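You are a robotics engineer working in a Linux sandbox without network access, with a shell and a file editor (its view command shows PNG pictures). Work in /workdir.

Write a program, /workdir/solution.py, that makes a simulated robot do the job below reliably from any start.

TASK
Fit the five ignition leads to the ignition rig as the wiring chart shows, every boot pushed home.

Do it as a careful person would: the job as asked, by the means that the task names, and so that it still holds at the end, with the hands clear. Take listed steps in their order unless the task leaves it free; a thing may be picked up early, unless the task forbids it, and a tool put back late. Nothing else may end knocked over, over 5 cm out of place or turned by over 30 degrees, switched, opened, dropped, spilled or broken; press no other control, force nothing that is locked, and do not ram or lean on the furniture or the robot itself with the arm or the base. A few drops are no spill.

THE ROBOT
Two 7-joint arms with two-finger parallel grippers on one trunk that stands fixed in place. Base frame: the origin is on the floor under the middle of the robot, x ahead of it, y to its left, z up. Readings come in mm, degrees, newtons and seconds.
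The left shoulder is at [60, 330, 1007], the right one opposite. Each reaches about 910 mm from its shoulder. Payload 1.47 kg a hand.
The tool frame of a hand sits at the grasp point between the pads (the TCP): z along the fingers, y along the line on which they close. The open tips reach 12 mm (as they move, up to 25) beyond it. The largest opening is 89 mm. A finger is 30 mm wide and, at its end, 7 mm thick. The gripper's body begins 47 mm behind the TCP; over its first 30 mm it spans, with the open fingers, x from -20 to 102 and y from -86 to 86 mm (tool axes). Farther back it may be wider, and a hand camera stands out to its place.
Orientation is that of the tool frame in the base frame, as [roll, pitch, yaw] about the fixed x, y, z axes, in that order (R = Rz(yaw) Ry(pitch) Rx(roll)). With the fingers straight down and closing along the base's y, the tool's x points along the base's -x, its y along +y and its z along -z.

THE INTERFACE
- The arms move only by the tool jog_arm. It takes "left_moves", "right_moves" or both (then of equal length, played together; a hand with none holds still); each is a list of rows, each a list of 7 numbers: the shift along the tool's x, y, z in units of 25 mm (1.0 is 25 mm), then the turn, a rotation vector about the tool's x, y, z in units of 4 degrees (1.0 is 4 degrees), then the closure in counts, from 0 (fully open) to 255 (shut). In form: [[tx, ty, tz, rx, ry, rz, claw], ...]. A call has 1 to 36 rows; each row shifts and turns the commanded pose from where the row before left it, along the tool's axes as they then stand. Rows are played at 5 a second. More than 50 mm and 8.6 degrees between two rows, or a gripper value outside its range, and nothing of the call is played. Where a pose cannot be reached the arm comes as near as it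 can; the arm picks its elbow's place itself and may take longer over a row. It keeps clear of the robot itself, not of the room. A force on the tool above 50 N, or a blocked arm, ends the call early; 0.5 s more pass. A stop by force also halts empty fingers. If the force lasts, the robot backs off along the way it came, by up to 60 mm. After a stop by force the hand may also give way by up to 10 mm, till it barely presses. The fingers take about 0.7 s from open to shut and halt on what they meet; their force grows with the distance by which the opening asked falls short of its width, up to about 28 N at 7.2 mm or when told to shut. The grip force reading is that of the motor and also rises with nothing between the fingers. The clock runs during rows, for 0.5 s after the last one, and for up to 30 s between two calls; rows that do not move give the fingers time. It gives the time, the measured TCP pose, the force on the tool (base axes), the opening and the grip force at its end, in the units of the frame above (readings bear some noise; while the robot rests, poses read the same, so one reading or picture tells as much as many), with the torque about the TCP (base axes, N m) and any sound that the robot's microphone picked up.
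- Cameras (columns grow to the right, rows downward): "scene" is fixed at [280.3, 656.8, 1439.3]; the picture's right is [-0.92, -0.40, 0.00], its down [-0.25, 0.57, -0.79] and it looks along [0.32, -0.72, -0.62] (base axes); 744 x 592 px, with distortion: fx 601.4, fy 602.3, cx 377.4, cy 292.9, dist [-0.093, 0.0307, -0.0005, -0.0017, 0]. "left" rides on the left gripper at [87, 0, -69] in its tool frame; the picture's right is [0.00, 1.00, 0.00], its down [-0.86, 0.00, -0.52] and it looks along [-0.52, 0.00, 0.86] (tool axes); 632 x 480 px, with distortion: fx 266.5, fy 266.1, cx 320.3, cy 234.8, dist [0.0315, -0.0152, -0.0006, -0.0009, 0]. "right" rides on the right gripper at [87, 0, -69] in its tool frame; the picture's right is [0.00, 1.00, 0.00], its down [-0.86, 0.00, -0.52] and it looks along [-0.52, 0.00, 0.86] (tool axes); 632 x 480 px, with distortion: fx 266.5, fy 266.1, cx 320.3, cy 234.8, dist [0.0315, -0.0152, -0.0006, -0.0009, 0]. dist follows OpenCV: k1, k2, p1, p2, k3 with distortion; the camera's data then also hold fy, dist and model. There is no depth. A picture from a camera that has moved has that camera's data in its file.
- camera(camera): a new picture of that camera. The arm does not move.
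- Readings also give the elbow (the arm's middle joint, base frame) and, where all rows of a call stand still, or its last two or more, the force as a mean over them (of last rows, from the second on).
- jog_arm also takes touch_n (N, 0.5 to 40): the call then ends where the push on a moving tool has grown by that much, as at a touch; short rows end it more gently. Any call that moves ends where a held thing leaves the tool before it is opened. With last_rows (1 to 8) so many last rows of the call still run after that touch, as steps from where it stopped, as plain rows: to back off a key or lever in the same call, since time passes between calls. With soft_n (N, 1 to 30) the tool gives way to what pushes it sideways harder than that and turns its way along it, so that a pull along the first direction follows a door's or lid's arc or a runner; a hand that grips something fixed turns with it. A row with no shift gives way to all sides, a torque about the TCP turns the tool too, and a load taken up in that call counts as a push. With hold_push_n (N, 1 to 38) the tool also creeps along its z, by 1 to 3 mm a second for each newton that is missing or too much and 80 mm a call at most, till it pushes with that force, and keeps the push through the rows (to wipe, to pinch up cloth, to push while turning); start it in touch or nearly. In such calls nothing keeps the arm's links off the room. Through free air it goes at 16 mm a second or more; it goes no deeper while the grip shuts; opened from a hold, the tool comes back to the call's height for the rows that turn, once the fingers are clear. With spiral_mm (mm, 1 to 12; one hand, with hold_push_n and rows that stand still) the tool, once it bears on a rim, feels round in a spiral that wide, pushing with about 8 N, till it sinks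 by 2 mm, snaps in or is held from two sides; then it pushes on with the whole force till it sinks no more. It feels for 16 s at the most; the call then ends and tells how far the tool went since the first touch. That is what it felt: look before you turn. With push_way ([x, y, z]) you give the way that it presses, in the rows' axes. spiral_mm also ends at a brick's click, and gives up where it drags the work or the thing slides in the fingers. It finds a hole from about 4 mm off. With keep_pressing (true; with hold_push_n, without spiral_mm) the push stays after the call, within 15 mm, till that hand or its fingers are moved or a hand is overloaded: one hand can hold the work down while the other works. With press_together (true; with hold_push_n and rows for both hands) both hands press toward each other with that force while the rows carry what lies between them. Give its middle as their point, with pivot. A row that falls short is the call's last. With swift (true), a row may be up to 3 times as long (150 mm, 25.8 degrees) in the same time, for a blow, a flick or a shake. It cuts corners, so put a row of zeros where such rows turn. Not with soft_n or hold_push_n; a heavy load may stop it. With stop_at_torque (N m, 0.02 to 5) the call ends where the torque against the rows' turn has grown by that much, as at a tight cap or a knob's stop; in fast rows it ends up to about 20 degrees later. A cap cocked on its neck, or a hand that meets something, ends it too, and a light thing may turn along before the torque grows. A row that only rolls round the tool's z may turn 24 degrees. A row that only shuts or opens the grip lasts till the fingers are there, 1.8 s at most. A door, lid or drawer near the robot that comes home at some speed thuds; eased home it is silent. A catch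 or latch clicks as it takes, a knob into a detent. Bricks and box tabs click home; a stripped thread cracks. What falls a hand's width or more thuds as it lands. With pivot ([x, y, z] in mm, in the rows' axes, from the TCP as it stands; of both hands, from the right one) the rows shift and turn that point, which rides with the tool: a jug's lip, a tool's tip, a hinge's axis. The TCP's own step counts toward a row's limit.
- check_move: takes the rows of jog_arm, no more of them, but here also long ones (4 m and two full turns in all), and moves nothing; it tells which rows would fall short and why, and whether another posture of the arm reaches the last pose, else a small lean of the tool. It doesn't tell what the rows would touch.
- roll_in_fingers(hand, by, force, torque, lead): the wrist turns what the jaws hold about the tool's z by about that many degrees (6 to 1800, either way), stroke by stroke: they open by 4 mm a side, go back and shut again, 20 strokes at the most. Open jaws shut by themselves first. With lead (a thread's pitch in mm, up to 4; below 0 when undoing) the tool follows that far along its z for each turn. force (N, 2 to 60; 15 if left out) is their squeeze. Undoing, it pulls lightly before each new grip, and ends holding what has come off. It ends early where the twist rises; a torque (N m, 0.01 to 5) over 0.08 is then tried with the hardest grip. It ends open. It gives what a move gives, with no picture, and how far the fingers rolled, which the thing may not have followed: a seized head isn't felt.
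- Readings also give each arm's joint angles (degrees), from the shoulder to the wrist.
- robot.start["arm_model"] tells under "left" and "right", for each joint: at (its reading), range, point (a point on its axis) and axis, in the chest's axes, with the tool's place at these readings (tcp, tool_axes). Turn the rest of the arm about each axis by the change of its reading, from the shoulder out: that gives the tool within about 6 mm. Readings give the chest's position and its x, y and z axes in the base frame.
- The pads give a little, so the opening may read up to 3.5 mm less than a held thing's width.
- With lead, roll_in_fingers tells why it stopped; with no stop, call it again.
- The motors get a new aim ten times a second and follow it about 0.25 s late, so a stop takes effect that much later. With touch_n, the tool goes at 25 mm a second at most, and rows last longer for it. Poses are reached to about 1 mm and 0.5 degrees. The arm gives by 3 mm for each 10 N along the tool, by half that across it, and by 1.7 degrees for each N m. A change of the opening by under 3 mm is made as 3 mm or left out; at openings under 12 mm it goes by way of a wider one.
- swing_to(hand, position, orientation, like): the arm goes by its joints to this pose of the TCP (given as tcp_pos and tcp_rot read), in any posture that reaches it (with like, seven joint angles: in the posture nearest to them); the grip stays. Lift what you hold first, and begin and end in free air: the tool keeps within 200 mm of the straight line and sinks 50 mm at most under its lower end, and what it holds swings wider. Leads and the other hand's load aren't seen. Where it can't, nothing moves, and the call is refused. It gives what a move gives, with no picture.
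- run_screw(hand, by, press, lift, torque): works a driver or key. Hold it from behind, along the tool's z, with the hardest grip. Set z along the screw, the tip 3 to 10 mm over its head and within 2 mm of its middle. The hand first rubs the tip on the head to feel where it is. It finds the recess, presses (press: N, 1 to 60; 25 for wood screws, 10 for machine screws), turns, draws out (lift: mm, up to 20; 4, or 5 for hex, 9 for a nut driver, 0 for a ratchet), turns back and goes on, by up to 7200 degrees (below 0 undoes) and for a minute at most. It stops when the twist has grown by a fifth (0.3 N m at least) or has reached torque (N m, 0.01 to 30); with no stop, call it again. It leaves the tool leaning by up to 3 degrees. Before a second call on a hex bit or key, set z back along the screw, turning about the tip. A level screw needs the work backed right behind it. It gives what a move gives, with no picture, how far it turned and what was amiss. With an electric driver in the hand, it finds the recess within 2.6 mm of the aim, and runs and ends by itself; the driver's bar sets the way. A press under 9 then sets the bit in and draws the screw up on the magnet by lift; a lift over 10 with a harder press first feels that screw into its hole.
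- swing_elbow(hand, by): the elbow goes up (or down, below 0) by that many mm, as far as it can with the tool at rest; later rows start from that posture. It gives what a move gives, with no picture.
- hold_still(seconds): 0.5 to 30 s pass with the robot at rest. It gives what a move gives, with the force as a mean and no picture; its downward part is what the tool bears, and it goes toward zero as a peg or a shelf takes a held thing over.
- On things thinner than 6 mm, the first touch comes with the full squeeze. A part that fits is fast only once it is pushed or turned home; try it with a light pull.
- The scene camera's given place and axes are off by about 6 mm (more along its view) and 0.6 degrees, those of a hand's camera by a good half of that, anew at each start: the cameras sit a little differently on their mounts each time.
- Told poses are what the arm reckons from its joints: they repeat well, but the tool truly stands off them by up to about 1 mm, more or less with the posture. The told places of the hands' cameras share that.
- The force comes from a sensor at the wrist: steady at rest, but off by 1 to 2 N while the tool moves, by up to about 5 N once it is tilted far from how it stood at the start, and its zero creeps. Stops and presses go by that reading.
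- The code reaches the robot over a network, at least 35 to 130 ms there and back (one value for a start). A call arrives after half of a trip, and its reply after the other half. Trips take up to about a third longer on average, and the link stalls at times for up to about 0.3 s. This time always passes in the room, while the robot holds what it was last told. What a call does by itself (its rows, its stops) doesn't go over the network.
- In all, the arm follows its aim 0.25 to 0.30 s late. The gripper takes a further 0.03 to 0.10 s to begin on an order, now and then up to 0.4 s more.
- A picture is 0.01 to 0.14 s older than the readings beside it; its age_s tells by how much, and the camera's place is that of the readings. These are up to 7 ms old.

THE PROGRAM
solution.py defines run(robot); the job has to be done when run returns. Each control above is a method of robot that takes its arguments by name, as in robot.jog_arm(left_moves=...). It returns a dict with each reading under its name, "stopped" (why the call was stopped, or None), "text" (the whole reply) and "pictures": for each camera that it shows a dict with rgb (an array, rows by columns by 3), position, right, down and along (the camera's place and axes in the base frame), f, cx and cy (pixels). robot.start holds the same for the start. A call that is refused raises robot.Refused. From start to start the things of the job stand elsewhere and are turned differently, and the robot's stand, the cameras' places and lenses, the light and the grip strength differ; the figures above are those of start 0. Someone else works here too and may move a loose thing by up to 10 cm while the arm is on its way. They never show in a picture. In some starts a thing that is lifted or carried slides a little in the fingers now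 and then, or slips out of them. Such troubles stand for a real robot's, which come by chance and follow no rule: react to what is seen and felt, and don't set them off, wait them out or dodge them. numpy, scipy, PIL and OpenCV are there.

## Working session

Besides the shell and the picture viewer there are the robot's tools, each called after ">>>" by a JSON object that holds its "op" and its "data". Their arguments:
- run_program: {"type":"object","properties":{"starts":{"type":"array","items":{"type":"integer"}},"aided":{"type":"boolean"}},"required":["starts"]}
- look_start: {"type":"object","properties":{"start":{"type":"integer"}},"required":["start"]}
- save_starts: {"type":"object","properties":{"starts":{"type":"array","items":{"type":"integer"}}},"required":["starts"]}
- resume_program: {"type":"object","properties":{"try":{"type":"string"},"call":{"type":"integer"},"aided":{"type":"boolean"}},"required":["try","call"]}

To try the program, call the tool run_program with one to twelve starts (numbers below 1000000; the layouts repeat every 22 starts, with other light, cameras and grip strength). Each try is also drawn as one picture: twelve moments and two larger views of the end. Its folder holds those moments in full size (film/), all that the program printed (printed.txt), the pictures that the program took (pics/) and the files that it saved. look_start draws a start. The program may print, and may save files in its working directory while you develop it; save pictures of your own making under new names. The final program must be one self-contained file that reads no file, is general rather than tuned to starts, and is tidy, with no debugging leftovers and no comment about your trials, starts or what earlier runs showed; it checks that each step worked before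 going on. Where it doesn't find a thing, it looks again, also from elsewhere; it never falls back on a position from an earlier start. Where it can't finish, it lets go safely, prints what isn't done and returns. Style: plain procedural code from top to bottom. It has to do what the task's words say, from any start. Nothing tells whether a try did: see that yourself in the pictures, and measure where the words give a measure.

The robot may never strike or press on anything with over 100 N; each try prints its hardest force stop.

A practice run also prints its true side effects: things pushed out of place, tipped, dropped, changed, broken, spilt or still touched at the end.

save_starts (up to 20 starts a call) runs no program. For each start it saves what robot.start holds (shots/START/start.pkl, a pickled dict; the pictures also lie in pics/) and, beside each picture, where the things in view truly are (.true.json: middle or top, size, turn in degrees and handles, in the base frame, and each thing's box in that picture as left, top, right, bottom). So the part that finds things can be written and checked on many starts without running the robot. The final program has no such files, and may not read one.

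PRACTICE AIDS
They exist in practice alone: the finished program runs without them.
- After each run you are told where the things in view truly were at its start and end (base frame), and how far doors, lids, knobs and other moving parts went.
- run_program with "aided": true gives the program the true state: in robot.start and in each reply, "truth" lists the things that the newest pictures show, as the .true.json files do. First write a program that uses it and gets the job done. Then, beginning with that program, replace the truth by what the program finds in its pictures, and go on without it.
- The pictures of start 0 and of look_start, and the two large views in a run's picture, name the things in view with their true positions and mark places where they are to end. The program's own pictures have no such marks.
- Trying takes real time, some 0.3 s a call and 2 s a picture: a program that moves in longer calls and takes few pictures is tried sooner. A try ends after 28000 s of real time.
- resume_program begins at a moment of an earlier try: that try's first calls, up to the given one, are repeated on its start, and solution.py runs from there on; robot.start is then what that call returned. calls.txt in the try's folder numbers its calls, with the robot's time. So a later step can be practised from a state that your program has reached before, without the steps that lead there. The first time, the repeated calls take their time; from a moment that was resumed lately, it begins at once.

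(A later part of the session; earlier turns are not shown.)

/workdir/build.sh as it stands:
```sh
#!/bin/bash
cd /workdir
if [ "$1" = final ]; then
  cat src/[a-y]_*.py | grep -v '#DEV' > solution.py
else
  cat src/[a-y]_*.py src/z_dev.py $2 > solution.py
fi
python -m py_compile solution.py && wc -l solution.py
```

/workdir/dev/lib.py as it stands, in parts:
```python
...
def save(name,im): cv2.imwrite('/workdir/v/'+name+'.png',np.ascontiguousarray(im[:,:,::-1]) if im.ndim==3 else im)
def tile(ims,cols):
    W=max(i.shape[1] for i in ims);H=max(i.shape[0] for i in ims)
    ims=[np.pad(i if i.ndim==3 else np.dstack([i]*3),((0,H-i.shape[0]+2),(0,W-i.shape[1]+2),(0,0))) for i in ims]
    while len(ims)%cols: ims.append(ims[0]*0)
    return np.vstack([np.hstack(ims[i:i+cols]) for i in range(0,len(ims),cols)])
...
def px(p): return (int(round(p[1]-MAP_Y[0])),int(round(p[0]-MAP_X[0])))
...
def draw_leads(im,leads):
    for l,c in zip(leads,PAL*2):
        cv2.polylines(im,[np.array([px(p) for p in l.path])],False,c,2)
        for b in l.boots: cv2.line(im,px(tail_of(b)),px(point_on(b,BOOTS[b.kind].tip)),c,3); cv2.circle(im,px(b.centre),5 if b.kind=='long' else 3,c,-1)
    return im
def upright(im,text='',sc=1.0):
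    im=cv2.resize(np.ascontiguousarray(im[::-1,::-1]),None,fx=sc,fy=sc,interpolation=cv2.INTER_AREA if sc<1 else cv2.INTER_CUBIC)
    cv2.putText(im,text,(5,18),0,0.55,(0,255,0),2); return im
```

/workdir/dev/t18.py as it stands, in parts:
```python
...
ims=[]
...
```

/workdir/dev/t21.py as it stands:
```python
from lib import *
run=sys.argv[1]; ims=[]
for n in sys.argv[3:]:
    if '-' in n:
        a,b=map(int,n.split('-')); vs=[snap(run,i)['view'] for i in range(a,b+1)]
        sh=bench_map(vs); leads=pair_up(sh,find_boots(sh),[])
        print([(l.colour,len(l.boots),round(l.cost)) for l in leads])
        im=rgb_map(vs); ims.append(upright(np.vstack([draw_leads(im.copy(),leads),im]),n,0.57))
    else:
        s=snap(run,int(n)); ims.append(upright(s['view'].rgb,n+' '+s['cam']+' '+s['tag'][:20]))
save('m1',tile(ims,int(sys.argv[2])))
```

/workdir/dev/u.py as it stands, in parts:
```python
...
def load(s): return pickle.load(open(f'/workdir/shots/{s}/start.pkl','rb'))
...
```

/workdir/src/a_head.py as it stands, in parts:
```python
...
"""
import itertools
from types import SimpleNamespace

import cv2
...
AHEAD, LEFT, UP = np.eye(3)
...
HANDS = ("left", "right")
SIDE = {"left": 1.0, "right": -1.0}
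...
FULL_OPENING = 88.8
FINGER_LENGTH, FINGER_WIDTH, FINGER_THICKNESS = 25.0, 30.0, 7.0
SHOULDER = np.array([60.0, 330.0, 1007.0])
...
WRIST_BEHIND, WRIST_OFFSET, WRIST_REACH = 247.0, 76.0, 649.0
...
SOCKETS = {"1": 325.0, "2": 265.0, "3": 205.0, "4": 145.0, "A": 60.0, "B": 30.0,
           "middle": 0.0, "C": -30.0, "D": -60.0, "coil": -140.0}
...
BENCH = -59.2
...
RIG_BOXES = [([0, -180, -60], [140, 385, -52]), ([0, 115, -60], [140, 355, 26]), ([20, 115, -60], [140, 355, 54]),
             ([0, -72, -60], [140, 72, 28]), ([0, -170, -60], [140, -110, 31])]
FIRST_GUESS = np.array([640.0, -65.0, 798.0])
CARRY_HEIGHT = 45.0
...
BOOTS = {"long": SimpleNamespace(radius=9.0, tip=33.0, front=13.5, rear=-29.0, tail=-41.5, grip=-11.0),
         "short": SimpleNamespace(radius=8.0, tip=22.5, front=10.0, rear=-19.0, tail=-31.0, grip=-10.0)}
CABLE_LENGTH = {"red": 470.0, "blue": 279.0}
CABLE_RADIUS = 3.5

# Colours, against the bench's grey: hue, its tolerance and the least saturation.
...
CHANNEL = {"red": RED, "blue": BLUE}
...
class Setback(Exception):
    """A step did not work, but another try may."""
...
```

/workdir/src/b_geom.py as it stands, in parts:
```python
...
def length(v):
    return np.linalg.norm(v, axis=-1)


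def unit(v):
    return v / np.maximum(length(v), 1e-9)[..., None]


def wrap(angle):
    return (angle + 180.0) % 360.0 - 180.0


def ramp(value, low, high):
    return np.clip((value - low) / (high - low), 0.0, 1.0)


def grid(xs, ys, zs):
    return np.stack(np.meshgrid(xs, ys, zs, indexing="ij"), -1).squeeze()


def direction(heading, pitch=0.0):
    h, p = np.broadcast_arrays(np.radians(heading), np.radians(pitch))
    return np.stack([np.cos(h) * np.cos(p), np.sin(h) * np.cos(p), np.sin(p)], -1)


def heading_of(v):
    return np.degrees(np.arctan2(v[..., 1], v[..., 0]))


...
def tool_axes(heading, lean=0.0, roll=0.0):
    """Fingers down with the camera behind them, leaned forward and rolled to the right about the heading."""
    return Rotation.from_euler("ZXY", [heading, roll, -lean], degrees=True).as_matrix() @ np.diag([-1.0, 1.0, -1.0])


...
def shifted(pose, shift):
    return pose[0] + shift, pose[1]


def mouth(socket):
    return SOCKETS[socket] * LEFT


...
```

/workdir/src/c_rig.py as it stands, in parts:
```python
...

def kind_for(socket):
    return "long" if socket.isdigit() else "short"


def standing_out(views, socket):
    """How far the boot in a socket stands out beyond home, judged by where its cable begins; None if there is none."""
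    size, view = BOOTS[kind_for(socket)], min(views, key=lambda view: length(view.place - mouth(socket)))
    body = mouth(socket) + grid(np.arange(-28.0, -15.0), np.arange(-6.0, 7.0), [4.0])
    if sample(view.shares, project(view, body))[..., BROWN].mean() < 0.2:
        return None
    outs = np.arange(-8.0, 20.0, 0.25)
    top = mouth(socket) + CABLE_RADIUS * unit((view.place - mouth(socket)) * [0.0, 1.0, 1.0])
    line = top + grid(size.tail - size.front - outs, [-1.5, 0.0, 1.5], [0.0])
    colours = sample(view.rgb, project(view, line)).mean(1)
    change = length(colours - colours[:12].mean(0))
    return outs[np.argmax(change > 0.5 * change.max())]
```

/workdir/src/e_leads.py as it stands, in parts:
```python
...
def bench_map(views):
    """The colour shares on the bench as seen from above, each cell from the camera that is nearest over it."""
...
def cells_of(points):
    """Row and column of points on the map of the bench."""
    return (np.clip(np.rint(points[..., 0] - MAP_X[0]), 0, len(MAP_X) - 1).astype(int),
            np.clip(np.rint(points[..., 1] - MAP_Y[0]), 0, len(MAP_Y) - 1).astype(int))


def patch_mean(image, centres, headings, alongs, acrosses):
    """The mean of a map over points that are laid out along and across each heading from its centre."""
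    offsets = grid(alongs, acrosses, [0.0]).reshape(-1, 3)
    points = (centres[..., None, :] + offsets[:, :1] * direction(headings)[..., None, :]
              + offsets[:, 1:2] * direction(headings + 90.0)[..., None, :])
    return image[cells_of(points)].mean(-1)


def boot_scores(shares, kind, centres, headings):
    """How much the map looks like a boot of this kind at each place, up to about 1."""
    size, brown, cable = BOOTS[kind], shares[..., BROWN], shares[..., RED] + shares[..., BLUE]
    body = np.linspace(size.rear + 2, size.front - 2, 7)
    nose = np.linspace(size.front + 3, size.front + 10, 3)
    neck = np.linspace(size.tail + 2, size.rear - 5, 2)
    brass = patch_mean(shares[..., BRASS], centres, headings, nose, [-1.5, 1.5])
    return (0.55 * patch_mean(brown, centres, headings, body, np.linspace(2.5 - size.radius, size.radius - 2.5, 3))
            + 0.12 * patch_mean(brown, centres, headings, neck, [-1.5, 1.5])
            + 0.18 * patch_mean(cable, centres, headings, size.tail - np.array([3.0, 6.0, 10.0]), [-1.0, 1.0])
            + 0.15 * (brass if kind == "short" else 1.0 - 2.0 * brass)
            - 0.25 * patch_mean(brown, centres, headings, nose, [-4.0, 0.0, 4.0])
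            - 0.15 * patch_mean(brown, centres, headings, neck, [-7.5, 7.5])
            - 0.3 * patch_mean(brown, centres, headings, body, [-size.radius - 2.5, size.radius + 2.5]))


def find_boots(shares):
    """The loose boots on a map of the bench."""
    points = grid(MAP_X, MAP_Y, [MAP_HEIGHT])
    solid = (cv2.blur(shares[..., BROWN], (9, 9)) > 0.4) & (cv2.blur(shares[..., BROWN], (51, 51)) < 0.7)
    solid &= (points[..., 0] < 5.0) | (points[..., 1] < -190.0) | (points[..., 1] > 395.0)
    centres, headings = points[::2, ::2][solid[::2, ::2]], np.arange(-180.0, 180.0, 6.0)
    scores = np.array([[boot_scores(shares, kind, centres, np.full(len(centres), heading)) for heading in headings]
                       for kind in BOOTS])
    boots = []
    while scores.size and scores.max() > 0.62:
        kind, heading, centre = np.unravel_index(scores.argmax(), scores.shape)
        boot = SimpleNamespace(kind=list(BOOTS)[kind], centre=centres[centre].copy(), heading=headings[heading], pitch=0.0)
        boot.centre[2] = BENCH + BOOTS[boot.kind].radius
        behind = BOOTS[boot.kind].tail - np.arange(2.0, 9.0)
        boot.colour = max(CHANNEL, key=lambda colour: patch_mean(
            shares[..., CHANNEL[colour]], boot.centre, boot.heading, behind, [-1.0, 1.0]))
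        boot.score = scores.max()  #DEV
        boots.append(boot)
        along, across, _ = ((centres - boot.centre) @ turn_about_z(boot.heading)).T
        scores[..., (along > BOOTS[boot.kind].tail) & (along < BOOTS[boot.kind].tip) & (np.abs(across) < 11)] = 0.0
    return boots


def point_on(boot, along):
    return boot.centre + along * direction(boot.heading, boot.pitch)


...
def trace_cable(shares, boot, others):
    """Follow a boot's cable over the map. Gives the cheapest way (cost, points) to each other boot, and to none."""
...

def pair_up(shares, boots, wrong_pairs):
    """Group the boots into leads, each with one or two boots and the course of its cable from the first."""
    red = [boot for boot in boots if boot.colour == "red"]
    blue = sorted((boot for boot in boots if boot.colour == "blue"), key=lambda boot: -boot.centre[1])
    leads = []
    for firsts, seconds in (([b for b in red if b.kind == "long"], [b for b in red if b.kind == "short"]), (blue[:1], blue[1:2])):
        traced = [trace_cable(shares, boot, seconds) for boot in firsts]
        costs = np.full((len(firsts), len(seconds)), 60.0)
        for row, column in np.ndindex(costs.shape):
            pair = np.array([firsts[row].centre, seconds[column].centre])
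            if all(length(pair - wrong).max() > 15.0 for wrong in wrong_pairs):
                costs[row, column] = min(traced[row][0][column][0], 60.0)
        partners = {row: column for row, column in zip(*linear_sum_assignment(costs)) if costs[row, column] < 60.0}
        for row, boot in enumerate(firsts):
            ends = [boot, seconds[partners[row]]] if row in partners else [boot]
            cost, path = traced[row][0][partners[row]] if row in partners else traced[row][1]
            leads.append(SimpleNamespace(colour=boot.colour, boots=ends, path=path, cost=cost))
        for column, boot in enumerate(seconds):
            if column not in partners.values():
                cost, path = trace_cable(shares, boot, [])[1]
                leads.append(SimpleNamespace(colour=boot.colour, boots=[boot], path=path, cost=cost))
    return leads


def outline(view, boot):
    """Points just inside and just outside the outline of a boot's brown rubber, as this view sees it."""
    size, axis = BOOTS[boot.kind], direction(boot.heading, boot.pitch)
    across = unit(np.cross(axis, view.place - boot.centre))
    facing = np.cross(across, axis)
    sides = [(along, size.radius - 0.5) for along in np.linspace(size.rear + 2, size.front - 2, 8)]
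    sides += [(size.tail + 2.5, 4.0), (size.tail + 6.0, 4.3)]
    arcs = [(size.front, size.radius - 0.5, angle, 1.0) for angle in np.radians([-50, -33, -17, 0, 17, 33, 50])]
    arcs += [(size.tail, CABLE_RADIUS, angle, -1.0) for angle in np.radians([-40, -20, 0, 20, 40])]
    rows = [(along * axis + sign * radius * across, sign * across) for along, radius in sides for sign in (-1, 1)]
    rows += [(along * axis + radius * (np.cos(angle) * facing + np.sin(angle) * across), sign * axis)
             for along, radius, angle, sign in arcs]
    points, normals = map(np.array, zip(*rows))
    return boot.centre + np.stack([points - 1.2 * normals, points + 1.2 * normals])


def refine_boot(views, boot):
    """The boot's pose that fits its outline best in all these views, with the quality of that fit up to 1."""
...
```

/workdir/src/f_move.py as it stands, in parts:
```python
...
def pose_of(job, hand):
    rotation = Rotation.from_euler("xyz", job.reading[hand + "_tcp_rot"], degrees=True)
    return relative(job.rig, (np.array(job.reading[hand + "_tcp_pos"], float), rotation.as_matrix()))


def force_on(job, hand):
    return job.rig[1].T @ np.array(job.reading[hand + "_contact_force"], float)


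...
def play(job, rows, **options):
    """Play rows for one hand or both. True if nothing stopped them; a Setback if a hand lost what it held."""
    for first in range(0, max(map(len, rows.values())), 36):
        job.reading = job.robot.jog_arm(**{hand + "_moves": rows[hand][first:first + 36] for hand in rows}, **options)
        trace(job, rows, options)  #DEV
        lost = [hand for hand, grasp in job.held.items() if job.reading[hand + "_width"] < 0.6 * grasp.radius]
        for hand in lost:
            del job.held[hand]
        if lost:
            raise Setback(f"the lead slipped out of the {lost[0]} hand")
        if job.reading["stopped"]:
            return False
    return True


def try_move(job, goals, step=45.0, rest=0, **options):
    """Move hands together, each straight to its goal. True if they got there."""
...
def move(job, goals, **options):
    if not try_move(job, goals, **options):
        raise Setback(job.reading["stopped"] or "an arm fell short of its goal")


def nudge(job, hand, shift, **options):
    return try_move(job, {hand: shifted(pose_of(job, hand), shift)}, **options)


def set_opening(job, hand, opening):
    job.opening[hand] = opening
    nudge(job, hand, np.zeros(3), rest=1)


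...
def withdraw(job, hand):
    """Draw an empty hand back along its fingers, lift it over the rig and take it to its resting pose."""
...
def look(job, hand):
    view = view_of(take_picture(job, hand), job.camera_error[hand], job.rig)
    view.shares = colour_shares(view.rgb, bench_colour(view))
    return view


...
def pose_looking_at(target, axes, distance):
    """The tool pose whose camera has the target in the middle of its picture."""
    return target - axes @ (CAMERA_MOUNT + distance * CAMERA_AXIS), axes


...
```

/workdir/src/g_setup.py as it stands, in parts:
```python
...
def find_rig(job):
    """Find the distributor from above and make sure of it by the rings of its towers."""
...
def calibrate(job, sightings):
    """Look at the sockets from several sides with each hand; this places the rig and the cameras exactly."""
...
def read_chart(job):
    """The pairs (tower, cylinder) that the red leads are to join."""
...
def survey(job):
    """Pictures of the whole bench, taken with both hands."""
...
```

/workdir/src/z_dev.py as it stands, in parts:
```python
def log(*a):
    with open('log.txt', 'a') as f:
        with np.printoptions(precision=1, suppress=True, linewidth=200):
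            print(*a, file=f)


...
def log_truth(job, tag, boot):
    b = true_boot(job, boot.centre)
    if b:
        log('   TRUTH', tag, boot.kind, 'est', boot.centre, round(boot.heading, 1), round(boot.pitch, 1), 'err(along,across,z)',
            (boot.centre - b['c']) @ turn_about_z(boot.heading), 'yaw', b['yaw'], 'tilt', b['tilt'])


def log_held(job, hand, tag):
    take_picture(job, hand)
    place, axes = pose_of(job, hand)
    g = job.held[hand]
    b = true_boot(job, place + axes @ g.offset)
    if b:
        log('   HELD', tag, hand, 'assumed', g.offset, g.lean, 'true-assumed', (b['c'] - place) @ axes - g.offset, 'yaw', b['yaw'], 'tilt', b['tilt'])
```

```bash
cd /workdir && python - <<'EOF'
import re
p='/workdir/src/a_head.py'
s=open(p).read()
a=s.index("BOOTS = "); b=s.index("CABLE_LENGTH")
s=s[:a]+'''LONG = SimpleNamespace(radius=9.0, tip=33.0, front=13.5, rear=-29.0, tail=-41.5, grip=-11.0)
SHORT = SimpleNamespace(radius=8.0, tip=22.5, front=10.0, rear=-19.0, tail=-31.0, grip=-10.0)
CABLE = SimpleNamespace(radius=3.5, grip=0.0)
'''+s[b:]
s=s.replace("CABLE_RADIUS = 3.5\n","")
s=s.replace("import itertools\n","import itertools\nfrom collections import Counter\n")
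open(p,'w').write(s)
p='/workdir/src/c_rig.py'
s=open(p).read()
s=s.replace('return "long" if socket.isdigit() else "short"','return LONG if socket.isdigit() else SHORT').replace("BOOTS[kind_for(socket)]","kind_for(socket)").replace("CABLE_RADIUS","CABLE.radius")
s=s.replace("size, view = ","kind, view = ").replace("size.tail - size.front","kind.tail - kind.front")
open(p,'w').write(s)
p='/workdir/src/e_leads.py'
s=open(p).read()
s=s.replace("size, brown, cable = BOOTS[kind], shares","brown, cable = shares").replace("size, axis = BOOTS[boot.kind], ","kind, axis = boot.kind, ")
s=s.replace("BOOTS[boot.kind]","boot.kind").replace("size.","kind.").replace('kind == "short"','kind == SHORT').replace('kind == "long"','kind == LONG')
s=s.replace("for kind in BOOTS])","for kind in (LONG, SHORT)])").replace("list(BOOTS)[kind]","(LONG, SHORT)[kind]").replace("CABLE_RADIUS","CABLE.radius")
a=s.index("def pair_up"); b=s.index("def outline")
s=s[:a]+'''def pair_up(shares, boots, wrong_pairs):
    """Group the boots into leads, each with its ends by the hand that is to fit them and its cable from left to right."""
    red = [boot for boot in boots if boot.colour == "red"]
    blue = sorted((boot for boot in boots if boot.colour == "blue" and boot.kind == SHORT), key=lambda boot: -boot.centre[1])
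    split = 1 if len(blue) > 1 else sum(boot.heading > 0.0 for boot in blue)
    leads = []
    for lefts, rights in (([b for b in red if b.kind == LONG], [b for b in red if b.kind == SHORT]), (blue[:split], blue[split:])):
        traced = [trace_cable(shares, boot, rights) for boot in lefts]
        costs = np.full((len(lefts), len(rights)), 60.0)
        for row, column in np.ndindex(costs.shape):
            pair = np.array([lefts[row].centre, rights[column].centre])
            if all(length(pair - wrong).max() > 15.0 for wrong in wrong_pairs):
                costs[row, column] = min(traced[row][0][column][0], 60.0)
        partners = {row: column for row, column in zip(*linear_sum_assignment(costs)) if costs[row, column] < 60.0}
        for row, boot in enumerate(lefts):
            ends = {"left": boot, "right": rights[partners[row]]} if row in partners else {"left": boot}
            cost, path = traced[row][0][partners[row]] if row in partners else traced[row][1]
            leads.append(SimpleNamespace(colour=boot.colour, ends=ends, path=path, cost=cost))
        for column, boot in enumerate(rights):
            if column not in partners.values():
                cost, path = trace_cable(shares, boot, [])[1]
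                leads.append(SimpleNamespace(colour=boot.colour, ends={"right": boot}, path=path[::-1], cost=cost))
    return leads


'''+s[b:]
open(p,'w').write(s)
p='/workdir/dev/lib.py'
s=open(p).read()
s=s.replace("for b in l.boots:","for b in l.ends.values():").replace("BOOTS[b.kind].tip","b.kind.tip").replace("b.kind=='long'","b.kind==LONG")
open(p,'w').write(s)
p='/workdir/src/z_dev.py'
s=open(p).read()
s=s.replace("log('   TRUTH', tag, boot.kind,","log('   TRUTH', tag, boot.kind.radius,")
s+='''

def log_leads(job, leads):
    for lead in leads:
        log('   LEAD', lead.colour, round(lead.cost), *[(h[0], b.centre[:2].round().tolist(), int(b.heading)) for h, b in lead.ends.items()])
'''
open(p,'w').write(s)
EOF
sed -i 's/len(l.boots)/len(l.ends)/' dev/t21.py
cat > src/h_plan.py <<'EOF'


# ---------------------------------------------------------------- choosing how to hold

def reach_to_spare(job, hand, pose):
    """How much farther the arm could stretch at this pose."""
    place, axes = pose
    wrist = job.rig[0] + (place - WRIST_BEHIND * axes[:, 2]) @ job.rig[1].T - SHOULDER * [1.0, SIDE[hand], 1.0]
    along = wrist @ job.rig[1] @ axes[:, 2]
    return WRIST_REACH - np.hypot(along, np.sqrt(length(wrist) ** 2 - along ** 2) - WRIST_OFFSET)


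def gripper_points(opening):
    """Points on the gripper's outline in the tool's frame: fingers and their links, camera and motor."""
    levels = np.arange(-60.0, 26.0, 5.0)
    widths = opening / 2 + np.interp(levels, [-53, -43, -35, -25, -10, 5, 25], [53, 49, 35, 28, 15, 8, 7])
    parts = [grid(np.linspace(-1, 1, 5) * (15.0 if z > -15 else 20.0), [-width, width], [z]) for z, width in zip(levels, widths)]
    parts += [grid(np.linspace(20, 102, 7), np.linspace(-30, 30, 5), [-47.0]), grid([-50.0], np.linspace(-35, 35, 6), [-70.0, -110.0])]
    return np.vstack([part.reshape(-1, 3) for part in parts])


def clearance(pose, opening, sockets):
    """How far the gripper stays from the rig and from boots that sit in these sockets."""
    boxes = RIG_BOXES + [(mouth(socket) + [-45, -8, -60], mouth(socket) + [0, 8, 7]) for socket in sockets]
    points = pose[0] + gripper_points(opening) @ pose[1].T
    return min(length(np.maximum(np.maximum(low - points, points - high), 0.0)).min() for low, high in boxes)


def draw_path(image, points, value, thickness):
    cv2.polylines(image, [np.stack(cells_of(points)[::-1], -1).astype(np.int32)], False, value, thickness)


def clutter_map(shares, boots):
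    """Where something lies on the bench, from 0 to 1."""
    clutter = ramp(shares.sum(-1), 0.3, 0.7)
    for boot in boots:
        draw_path(clutter, point_on(boot, np.array([[boot.kind.front], [boot.kind.tip - 5.0]])), 1.0, 11)
    return clutter


def grasp_on(part, along, lean, roll):
    """A grasp on a boot or a piece of cable, as deep as the bench allows. Its offset is the part's centre in the tool's frame."""
    axes, point = tool_axes(part.heading, lean + part.pitch, roll), point_on(part, along)
    opening = 2 * part.kind.radius + 7.0
    lowest = FINGER_LENGTH * axes[2, 2] - np.abs(axes[2]) @ [9.0, opening / 2 + FINGER_THICKNESS, 0.0]
    place = point - axes[:, 2] * max(15.0, (BENCH + 1.2 - point[2] - lowest) / -axes[2, 2])
    return SimpleNamespace(part=part, along=along, lean=lean, roll=roll, opening=opening,
                           pose=(place, axes), offset=(part.centre - place) @ axes)


def pose_holding(grasp, centre, heading, roll=0.0):
    """The tool pose that puts the held part level at this place."""
    axes = tool_axes(heading, grasp.lean, roll)
    return centre - axes @ grasp.offset, axes


def home_pose(job, hand, grasp, socket):
    """The most upright tool pose with the held boot home in this socket; None if the arm cannot get there."""
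    for roll in np.arange(0.0, 41.0, 4.0):
        pose = pose_holding(grasp, mouth(socket) - grasp.part.kind.front * AHEAD, 0.0, -SIDE[hand] * roll)
        if reach_to_spare(job, hand, pose) > 20.0 and clearance(pose, grasp.opening - 4.0, job.seated - {socket}) > 0.5:
            return pose
    return None


def fingers_fit(grasp, clutter):
    part = grasp.part
    beside = np.outer([-1.0, 1.0], part.kind.radius + np.array([5.0, 7.5, 10.0])).ravel()
    return patch_mean(clutter, part.centre, part.heading, grasp.along + np.arange(-15.0, 16.0, 2.0), beside) < 0.025


def best_grasp(job, hand, part, clutter, socket=None):
    """The best way for a hand to take a part, or None. Given a socket, it has to serve for pushing the boot in there."""
    if abs(wrap(part.heading - 78.0 * SIDE[hand])) > 90.0:
        return None
    if socket:
        options = itertools.product([0.0, -4.0], [0.0, 5.0, 10.0, 15.0], [0.0, -7.0, 7.0, -14.0, 14.0])
    elif part.kind == CABLE:
        options = [(0.0, 0.0, 0.0)]
    else:
        options = itertools.product([0.0, -8.0, 9.0, 18.0], [0.0, 10.0], [0.0, -10.0, 10.0, -20.0, 20.0, -28.0, 28.0])
    for shift, lean, roll in sorted(options, key=lambda option: np.abs(option) @ [1.0, 1.5, 1.0]):
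        grasp = grasp_on(part, part.kind.grip + shift, lean, roll)
        if (fingers_fit(grasp, clutter) and reach_to_spare(job, hand, grasp.pose) > 15.0
                and clearance(grasp.pose, grasp.opening, job.seated) > 3.0 and (not socket or home_pose(job, hand, grasp, socket))):
            return grasp
    return None


# ---------------------------------------------------------------- choosing where to move a lead that lies badly

def awkwardness(job, hand, centres, headings, clutter):
    """How badly a boot would lie for this hand at each of these places; 0 is best."""
    x, y, _ = np.moveaxis(centres, -1, 0)
    bounds = (ramp(x, -110.0, -45.0) + ramp(-x, 240.0, 280.0) + ramp(y, 460.0, 510.0) + ramp(-y, 350.0, 420.0)
              + ramp(np.abs(wrap(headings - 85.0 * SIDE[hand])), 35.0, 85.0)
              + ramp(-reach_to_spare(job, hand, (centres + 18.0 * UP, tool_axes(0.0))), -50.0, 10.0))
    return 4.0 * bounds + sum(10.0 * patch_mean(clutter, centres, headings, np.arange(-35.0, 26.0, 5.0), np.arange(-side, side + 1, 3.0))
                              for side in (21.0, 33.0))


def dragged(chain, index, goals):
    """Where the points of a rope end up when one of them is drawn straight to each of the goals."""
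    points = np.repeat(chain[None], len(goals), 0)
    links = [(i, i + 1) for i in range(index, len(chain) - 1)] + [(i, i - 1) for i in range(index, 0, -1)]
    for share in np.linspace(0.05, 1.0, 20):
        points[:, index] = chain[index] + share * (goals - chain[index])
        for leader, follower in links:
            way = points[:, follower] - points[:, leader]
            points[:, follower] = points[:, leader] + unit(way) * np.minimum(length(way), length(chain[follower] - chain[leader]))[:, None]
    return points


def failures_at(job, part):
    return sum(length(part.centre[:2] - place[:2]) < 12.0 for place in job.failures)


def shifts_of(job, lead, clutter):
    """Ways (cost, hand, grasp, goal, heading) to drag a loose lead so that both its boots lie free."""
    tips = [lead.ends[hand].centre if hand in lead.ends else lead.path[end] for hand, end in zip(HANDS, (0, -1))]
    chain = np.vstack([tips[0], lead.path[3:-3:6], tips[1]]) * [1.0, 1.0, 0.0] + (BENCH + CABLE.radius) * UP
    others = clutter.copy()
    draw_path(others, lead.path, 0.0, 13)
    for boot in lead.ends.values():
        draw_path(others, point_on(boot, np.array([[boot.kind.tail], [boot.kind.tip]])), 0.0, 25)
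    holds = [(hand, 0 if hand == "left" else len(chain) - 1, boot) for hand, boot in lead.ends.items()]
    for index, hand in itertools.product(range(1, len(chain) - 1), HANDS):
        way = SIDE[hand] * (lead.path[6 * index - 5] - lead.path[6 * index - 1])
        holds.append((hand, index, SimpleNamespace(kind=CABLE, colour=lead.colour, centre=chain[index], heading=heading_of(way), pitch=0.0)))
    goals = grid(np.arange(-260.0, -89.0, 10.0), np.arange(-380.0, 481.0, 20.0), [chain[0, 2]]).reshape(-1, 3)
    for hand, index, part in holds:
        grasp = best_grasp(job, hand, part, clutter)
        if grasp is None:
            continue
        points = dragged(chain, index, goals)
        costs = (length(goals - part.centre) / 250.0 + abs(grasp.roll) / 40.0 + 2.0 * failures_at(job, part) + 1.5 * (part.kind == CABLE)
                 + 3.0 * ramp(length(np.diff(chain, axis=0)).sum() - length(points[:, 0] - points[:, -1]), 25.0, 120.0)
                 + 100.0 * (reach_to_spare(job, hand, (goals + 120.0 * UP, tool_axes(0.0))) < 15.0))
        for side, end, inner in (("left", 0, 1), ("right", -1, -2)):
            held = index == end % len(chain)
            headings = np.full(len(goals), 90.0 * SIDE[side]) if held else heading_of(points[:, end] - points[:, inner])
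            costs += awkwardness(job, side, points[:, end], headings, others)
        yield costs.min(), hand, grasp, goals[costs.argmin()]


def spot_aside(job, hand, colour):
    """A free place for the end of a lead, within its cable's length of the sockets that its other end may sit in."""
    ys = {"red": 110.0, "blue": -60.0}[colour] + SIDE[hand] * (CABLE_LENGTH[colour] / 2 + np.array([-30.0, -10.0, 10.0]))
    spots = grid(np.arange(-210.0, -89.0, 10.0), ys, [BENCH]).reshape(-1, 3)
    return spots[awkwardness(job, hand, spots, np.full(len(spots), 90.0 * SIDE[hand]), job.clutter).argmin()]
EOF
sed -i 's/Ways (cost, hand, grasp, goal, heading)/Ways (cost, hand, grasp, goal)/' src/h_plan.py
sed -i 's/< 0.6 \* grasp.radius\]/< 0.8 * grasp.part.kind.radius]/' src/f_move.py
cat > src/i_hands.py <<'EOF'


# ---------------------------------------------------------------- taking and laying down

def sight_boot(view, expected):
    """The expected boot as this view shows it, and the clutter round it."""
    shares = bench_map([view])
    boots = find_boots(shares)
    for boot in boots:
        if (boot.kind == expected.kind and length(boot.centre - expected.centre) < 16.0
                and abs(wrap(boot.heading - expected.heading)) < 30.0):
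            return boot, clutter_map(shares, boots)
    raise Setback("a boot is no longer where it was seen")


def hover(job, hand, grasp):
    place, axes = grasp.pose
    move(job, {hand: (place - 60.0 * axes[:, 2], axes)}, rest=1)
    return look(job, hand)


def aim_at_boot(job, hand, grasp, socket):
    """Look closely at a boot from two sides and choose the grasp anew."""
    boot = grasp.part
    roll = 26.0 * np.copysign(1.0, (boot.centre[0] + 190.0) * direction(boot.heading + 90.0)[0])
    try_move(job, {hand: pose_looking_at(boot.centre, tool_axes(boot.heading, -8.0, roll), 250.0)}, rest=1)
    side_view = look(job, hand)
    boot, _ = sight_boot(side_view, boot)
    near_view = hover(job, hand, grasp_on(boot, grasp.along, grasp.lean, grasp.roll))
    boot, clutter = sight_boot(near_view, boot)
    boot, quality = refine_boot([side_view, near_view], boot)
    log_truth(job, 'quality %.2f' % quality, boot)  #DEV
    if boot.centre[2] < BENCH + boot.kind.radius + 2.0:
        boot.centre[2], boot.pitch = BENCH + boot.kind.radius, 0.0
    return best_grasp(job, hand, boot, clutter, socket) if quality > 0.45 else None


def aim_at_cable(job, hand, grasp):
    """Look closely at a piece of cable and choose the grasp anew."""
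    piece, shares = grasp.part, bench_map([hover(job, hand, grasp)])
    places = piece.centre + np.arange(-6.0, 7.0)[:, None] * direction(piece.heading + 90.0)
    seen = patch_mean(shares[..., CHANNEL[piece.colour]], places, piece.heading, np.arange(-10.0, 11.0, 2.0), np.arange(-4.0, 5.0))
    piece.centre = places[seen.argmax()]
    return best_grasp(job, hand, piece, clutter_map(shares, [])) if seen.max() > 0.5 else None


def close_on(job, hand, grasp):
    """Come down on a part along the fingers and grip it."""
    (place, axes), radius = grasp.pose, grasp.part.kind.radius
    job.opening[hand] = grasp.opening
    move(job, {hand: (place - 28.0 * axes[:, 2], axes)}, step=20.0, rest=1)
    if not try_move(job, {hand: grasp.pose}, step=3.0, touch_n=3.0):
        if (place - pose_of(job, hand)[0]) @ axes[:, 2] > 2.5:
            raise Setback("a finger came down on something")
        nudge(job, hand, -0.8 * axes[:, 2])
    set_opening(job, hand, 0.0)
    if not radius < job.reading[hand + "_width"] < 2 * radius + 1.5:
        set_opening(job, hand, grasp.opening)
        raise Setback("the fingers missed the lead")
    place, axes = pose_of(job, hand)
    grasp.offset = (grasp.part.centre - place) @ axes * [1.0, 0.0, 1.0]
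    job.held[hand] = grasp


def pick(job, hand, grasp, socket=None):
    """Take a loose boot or a piece of cable off the bench. The place counts as a failure until that has worked."""
    job.failures.append(grasp.part.centre)
    grasp = aim_at_cable(job, hand, grasp) if grasp.part.kind == CABLE else aim_at_boot(job, hand, grasp, socket)
    if grasp is None:
        raise Setback("the lead does not lie free")
    close_on(job, hand, grasp)
    job.failures.pop()


def held_point(job, hand, along=0.0):
    """Where the point lies that is so far ahead of the held part's centre."""
    (place, axes), grasp = pose_of(job, hand), job.held[hand]
    return place + axes @ (grasp.offset + along * direction(180.0, grasp.lean))


def lift(job, hand, height=CARRY_HEIGHT):
    return shifted(pose_of(job, hand), (height - held_point(job, hand)[2]) * UP)


def release(job, hand, opening):
    del job.held[hand]
    set_opening(job, hand, opening)


def lay_down(job, hand):
    """Lower the held part until it or the fingers touch, and let go."""
    grasp = job.held[hand]
    try_move(job, {hand: lift(job, hand, BENCH + grasp.part.kind.radius + 0.5)}, step=5.0, touch_n=3.0)
    release(job, hand, grasp.opening)


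def carry_to(job, hand, spot):
    """Drag the held part to a spot on the bench, pointing outward, and lay it down."""
    try_move(job, {hand: lift(job, hand)}, step=5.0, touch_n=8.0)
    above = pose_holding(job.held[hand], spot * [1.0, 1.0, 0.0] + CARRY_HEIGHT * UP, 90.0 * SIDE[hand])
    if try_move(job, {hand: shifted(above, -25.0 * SIDE[hand] * LEFT)}, step=5.0, touch_n=8.0):
        try_move(job, {hand: shifted(above, -70.0 * UP)}, step=5.0, touch_n=5.0)
    lay_down(job, hand)


def put_away(job, hand):
    """Let go of the lead safely: where it is, if that is just over the bench, or else out in the open."""
    grasp = job.held[hand]
    if held_point(job, hand)[2] < BENCH + 35.0:
        return lay_down(job, hand)
    if grasp.part.kind != CABLE:
        nudge(job, hand, -np.clip(held_point(job, hand, grasp.part.kind.tip)[0] + 15.0, 0.0, 40.0) * AHEAD, step=2.0)
    carry_to(job, hand, spot_aside(job, hand, grasp.part.colour))


# ---------------------------------------------------------------- plugging in

def push_home(job, hand, socket):
    """Push the held boot on, giving way sideways, until it snaps in. True if it did."""
    tip, unloaded = job.held[hand].part.kind.tip, force_on(job, hand)
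    nudge(job, hand, (5.0 - min(held_point(job, hand, tip)[0], 5.0)) * AHEAD, step=1.5, touch_n=5.0)
    for _ in range(20):
        force, depth = force_on(job, hand) - unloaded, held_point(job, hand, tip)[0]
        log('      push', round(depth, 1), force)  #DEV
        if "snap" in job.reading["text"] or -force[0] > (38.0 if depth > 4.0 else 14.0):
            break
        nudge(job, hand, np.array([2.0, 0.1 * force[1], 0.2 * force[2]]))
    snapped = "snap" in job.reading["text"]
    if snapped:
        job.snapped.add(socket)
    for _ in range(4):
        if (force_on(job, hand) - unloaded)[0] < -3.0:
            nudge(job, hand, (force_on(job, hand) - unloaded) / 5.0)
    return snapped


def insert(job, hand, socket):
    """Bring the held boot before its socket and push it home. If it meets the rim, try higher and lower."""
    grasp = job.held[hand]
    home = home_pose(job, hand, grasp, socket)
    before = shifted(home, (grasp.part.kind.front - grasp.part.kind.tip - 4.0) * AHEAD)
    move(job, {hand: shifted(before, CARRY_HEIGHT * UP - 6.0 * AHEAD)}, step=25.0)
    move(job, {hand: shifted(before, -6.0 * AHEAD)}, step=5.0, rest=1, touch_n=6.0)
    log_held(job, hand, 'before')  #DEV
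    job.seated.add(socket)
    for rise in (0.0, -3.0, 3.0, -6.0, 6.0):
        move(job, {hand: shifted(before, rise * UP)}, step=3.0, rest=1, touch_n=15.0)
        if push_home(job, hand, socket):
            log('   INSERT', socket, rise, pose_of(job, hand)[0] - home[0], force_on(job, hand))  #DEV
            release(job, hand, grasp.opening - 3.0)
            withdraw(job, hand)
            return
        log('   MISSED', socket, rise); log_held(job, hand, 'missed')  #DEV
        move(job, {hand: shifted(before, rise * UP)}, step=3.0)
    job.seated.remove(socket)
    raise Setback(f"the boot did not go into socket {socket}")


def take_seated(job, hand, socket, colour, out=0.0):
    """Grip the boot that sits in a socket, standing out by so much."""
    kind = kind_for(socket)
    boot = SimpleNamespace(kind=kind, colour=colour, centre=mouth(socket) - (kind.front + out) * AHEAD, heading=0.0, pitch=0.0)
    for lean in (0.0, 10.0, 20.0):
        grasp = grasp_on(boot, kind.grip - 1.0, lean, 0.0)
        home = home_pose(job, hand, grasp, socket)
        if home:
            grasp.pose, grasp.opening = shifted(home, -out * AHEAD), grasp.opening - 1.0
            job.opening[hand] = grasp.opening
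            move(job, {hand: shifted(grasp.pose, -70.0 * home[1][:, 2])})
            close_on(job, hand, grasp)
            return
    raise Setback(f"the boot in socket {socket} is out of reach")


def goes_taut(job, colour, sockets):
    """Draw the two ends apart, held or seated: only the ends of one and the same lead stop that."""
    def tail(hand):
        kind = kind_for(sockets[hand])
        return held_point(job, hand, kind.tail) if hand in job.held else mouth(sockets[hand]) + (kind.tail - kind.front) * AHEAD

    hand, other = HANDS if "left" in job.held else HANDS[::-1]
    if other not in job.held:
        move(job, {hand: lift(job, hand)}, step=5.0, touch_n=8.0)
        heading = 102.0 * SIDE[hand]
        spot = tail(other) + (CABLE_LENGTH[colour] - 25.0) * direction(heading) + CARRY_HEIGHT * UP
        move(job, {hand: pose_holding(job.held[hand], spot, heading)}, step=5.0, touch_n=6.0)
    apart, unloaded = tail(hand) - tail(other), force_on(job, hand)
    nudge(job, hand, (CABLE_LENGTH[colour] + 10.0 - length(apart)) * unit(apart), step=1.5, touch_n=4.0)
    log('   TAUT', colour, round(length(apart), 1), round(length(tail(hand) - tail(other)), 1), force_on(job, hand) - unloaded)  #DEV
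    return (unloaded - force_on(job, hand)) @ unit(apart) > 1.0


def fit_lead(job, colour, sockets, grasps):
    """Take the loose ends of a lead, make sure that they belong together, and plug them in."""
    for hand, grasp in grasps.items():
        pick(job, hand, grasp, sockets[hand])
    move(job, {hand: shifted(pose_of(job, hand), 20.0 * UP - 2.0 * SIDE[hand] * LEFT) for hand in grasps}, step=10.0)
    if not goes_taut(job, colour, sockets):
        if len(grasps) == 2:
            job.wrong_pairs.append(np.array([held_point(job, hand) - 20.0 * UP for hand in HANDS]))
        raise Setback("two boots turned out not to belong to one lead")
    move(job, {hand: shifted(lift(job, hand), -25.0 * SIDE[hand] * LEFT) for hand in grasps}, step=20.0)
    if len(grasps) == 2:
        near = mouth(sockets["right"]) + CARRY_HEIGHT * UP
        move(job, {"right": pose_holding(job.held["right"], near - 70.0 * AHEAD, 0.0),
                   "left": pose_holding(job.held["left"], near + [-125.0, 0.55 * CABLE_LENGTH[colour] + 80.0, 0.0], 45.0)}, step=25.0)
    for hand in sorted(grasps, reverse=True):
        insert(job, hand, sockets[hand])
EOF
cat > src/j_run.py <<'EOF'


# ---------------------------------------------------------------- the job

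def loose_leads(job, views):
    """The leads that have a boot lying on the bench."""
    shares = bench_map(views)
    boots = [boot for boot in find_boots(shares)
             if not (boot.centre[0] > -50.0 and abs(direction(boot.heading)[0]) > 0.85
                     and any(abs(boot.centre[1] - SOCKETS[socket]) < 35.0 for socket in job.seated))]
    job.clutter = clutter_map(shares, boots)
    return pair_up(shares, boots, job.wrong_pairs)


def start_lead(job, colour, sockets, leads):
    """Fit a loose lead of this colour, the nearest to the rig first, or else drag one to where it can be taken."""
    leads = sorted((lead for lead in leads if lead.colour == colour), key=lambda lead: -lead.path[:, 0].mean())
    for lead in sorted(leads, key=lambda lead: sum(failures_at(job, boot) for boot in lead.ends.values())):
        grasps = {hand: best_grasp(job, hand, boot, job.clutter, sockets[hand])
                  for hand, boot in lead.ends.items() if failures_at(job, boot) < 2}
        if len(grasps) == 2 and all(grasps.values()):
            return fit_lead(job, colour, sockets, grasps)
    shifts = [shift for lead in leads for shift in shifts_of(job, lead, job.clutter)]
    if not shifts:
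        raise Setback(f"no {colour} lead can be taken")
    cost, hand, grasp, goal = min(shifts, key=lambda shift: shift[0])
    log('   SHIFT', round(cost, 1), hand, grasp.part.kind.radius, grasp.part.centre, grasp.along, grasp.lean, grasp.roll, '->', goal)  #DEV
    pick(job, hand, grasp)
    carry_to(job, hand, goal)


def finish_lead(job, colour, sockets, leads):
    """Fit the loose end of a lead whose other end is in. If that keeps failing, unplug the lead and lay it out afresh."""
    other, hand = HANDS if sockets["left"] in job.seated else HANDS[::-1]
    job.tries[sockets[hand]] += 1
    for boot in [boot for lead in leads if lead.colour == colour and len(lead.ends) == 1 for boot in lead.ends.values()]:
        if boot.kind == kind_for(sockets[hand]) and job.tries[sockets[hand]] <= 4:
            grasp = best_grasp(job, hand, boot, job.clutter, sockets[hand])
            if grasp and not failures_at(job, boot):
                return fit_lead(job, colour, sockets, {hand: grasp})
            grasp = best_grasp(job, hand, boot, job.clutter)
            if grasp and failures_at(job, boot) < 2:
                pick(job, hand, grasp)
                return carry_to(job, hand, spot_aside(job, hand, colour))
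    log('   UNPLUG', sockets[other])  #DEV
    take_seated(job, other, sockets[other], colour)
    job.snapped.discard(sockets[other])
    job.tries[sockets[hand]] = 0
    put_away(job, other)


def next_step(job, plan):
    """Look at everything and do the next thing that is needed. False if nothing is left to do."""
    views = survey(job)
    for colour, sockets in plan:
        for hand, socket in sockets.items():
            out = standing_out(views, socket) if socket in job.seated else None
            if socket in job.seated: log('   OUT', socket, out)  #DEV
            if out is None:
                job.seated.discard(socket)
                job.snapped.discard(socket)
            elif (out > 2.0 or socket not in job.snapped) and job.pushes[socket] < 2:
                job.pushes[socket] += 1
                take_seated(job, hand, socket, colour, max(out, 0.0))
                push_home(job, hand, socket)
                release(job, hand, job.held[hand].opening - 2.0)
                return True
    for colour, sockets in plan:
        fitted = len(job.seated & set(sockets.values()))
        if fitted < 2:
            leads = loose_leads(job, views)
            log('STEP', colour, sockets, fitted); log_leads(job, leads)  #DEV
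            (finish_lead if fitted else start_lead)(job, colour, sockets, leads)
            return True
    return False


def let_go(job):
    while job.held:
        hand = min(job.held)
        try:
            put_away(job, hand)
        except Setback:
            continue


def run(robot):
    job = SimpleNamespace(robot=robot, reading=robot.start, rig=(FIRST_GUESS, np.eye(3)), held={}, seated=set(), snapped=set(),
                          opening={hand: FULL_OPENING for hand in HANDS}, camera_error={hand: np.zeros(6) for hand in HANDS},
                          clutter=None, failures=[], wrong_pairs=[], tries=Counter(), pushes=Counter())
    calibrate(job, find_rig(job))
    wiring = sorted(read_chart(job), key=lambda pair: SOCKETS[pair[1]])
    plan = [("blue", {"left": "middle", "right": "coil"})] + [("red", {"left": cylinder, "right": tower}) for tower, cylinder in wiring]
    for step in range(25):
        try:
            if not next_step(job, plan):
                break
        except Setback as setback:
            log('SETBACK', setback); job.notes = getattr(job, 'notes', []) + [str(setback)[:40]]  #DEV
            let_go(job)
    print(step, 'steps; missing', sorted(set(SOCKETS) - job.snapped), getattr(job, 'notes', ''))  #DEV
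EOF
./build.sh dev && cd dev && python t18.py && cat > t19.py <<'EOF'
from lib import *
D=pickle.load(open('/workdir/dev/layouts.pkl','rb')); ims=[]
for L,d in D.items():
    job=SimpleNamespace(rig=d['rig'],seated=set(),failures=[])
    cl=clutter_map(d['shares'].astype(np.float32),[b for l in d['leads'] for b in l.ends.values()])
    t=time.time(); l=d['leads'][-1]; so={'left':'middle','right':'coil'}
    if all(best_grasp(job,h,b,cl,so[h]) for h,b in l.ends.items()): print(L,'ok'); continue
    sh=sorted(shifts_of(job,l,cl),key=lambda s:s[0]); c,h,g,goal=sh[0]
    print(L,len(sh),'%.1f'%c,h,g.part.kind.radius,g.part.centre[:2],g.along,g.lean,g.roll,'->',goal[:2],'%.1f s'%(time.time()-t),[round(s[0],1) for s in sh[1:4]])
    im=d['rgb'].copy(); cv2.arrowedLine(im,px(g.part.centre),px(goal),(0,255,0),3)
    ims.append(upright(im,str(L),.55))
save('m3',tile(ims,3))
EOF
python t19.py
```

```text
1178 solution.py
0 1 8.6 right 8.0 [ -74. -190.] -10.0 0.0 0.0 -> [-110. -160.] 0.1 s []
1 5 1.5 right 8.0 [ -34. -238.] -10.0 0.0 0.0 -> [-110. -340.] 0.4 s [np.float64(7.4), np.float64(7.4), np.float64(7.6)]
2 4 8.6 left 3.5 [-77.76  57.3 ] 0.0 0.0 0.0 -> [-90.  40.] 0.3 s [np.float64(8.6), np.float64(8.8), np.float64(8.8)]
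3 2 5.4 right 8.0 [ -48. -234.] -10.0 0.0 0.0 -> [-240. -340.] 0.2 s [np.float64(6.0)]
4 2 4.2 right 8.0 [ -52. -190.] -1.0 0.0 0.0 -> [-110. -200.] 0.2 s [np.float64(5.2)]
5 8 4.0 left 8.0 [-16. 104.] -10.0 0.0 -28.0 -> [-170.  140.] 0.6 s [np.float64(4.2), np.float64(7.8), np.float64(7.8)]
6 2 5.1 right 8.0 [ -32. -162.] -10.0 0.0 28.0 -> [-110. -220.] 0.2 s [np.float64(5.5)]
7 7 3.5 right 8.0 [ -76. -212.] -10.0 0.0 0.0 -> [-240. -340.] 0.5 s [np.float64(9.5), np.float64(9.5), np.float64(9.6)]
8 7 3.5 right 8.0 [-38. -94.] -10.0 0.0 20.0 -> [-110. -180.] 0.5 s [np.float64(9.3), np.float64(9.3), np.float64(9.5)]
9 ok
10 2 4.3 right 8.0 [ -96. -130.] -10.0 0.0 0.0 -> [-110. -140.] 0.2 s [np.float64(5.3)]
11 3 4.0 left 8.0 [-70. 228.] -1.0 0.0 0.0 -> [-210.  380.] 0.3 s [np.float64(4.4), np.float64(9.3)]
12 ok
13 1 3.1 left 8.0 [-100.  178.] 8.0 0.0 0.0 -> [-240.  460.] 0.2 s []
14 ok
15 ok
16 ok
17 6 4.2 right 8.0 [ -58. -242.] -10.0 0.0 0.0 -> [-100. -220.] 0.4 s [np.float64(8.0), np.float64(8.1), np.float64(8.1)]
18 7 4.3 left 8.0 [-84. 212.] -10.0 0.0 0.0 -> [-140.  460.] 0.5 s [np.float64(8.9), np.float64(8.9), np.float64(8.9)]
19 ok
20 4 2.4 right 8.0 [ -84. -202.] -10.0 0.0 0.0 -> [-110. -180.] 0.3 s [np.float64(5.1), np.float64(5.1), np.float64(5.3)]
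21 2 4.1 right 8.0 [-154. -166.] -10.0 0.0 0.0 -> [-240. -340.] 0.2 s [np.float64(8.5)]
```

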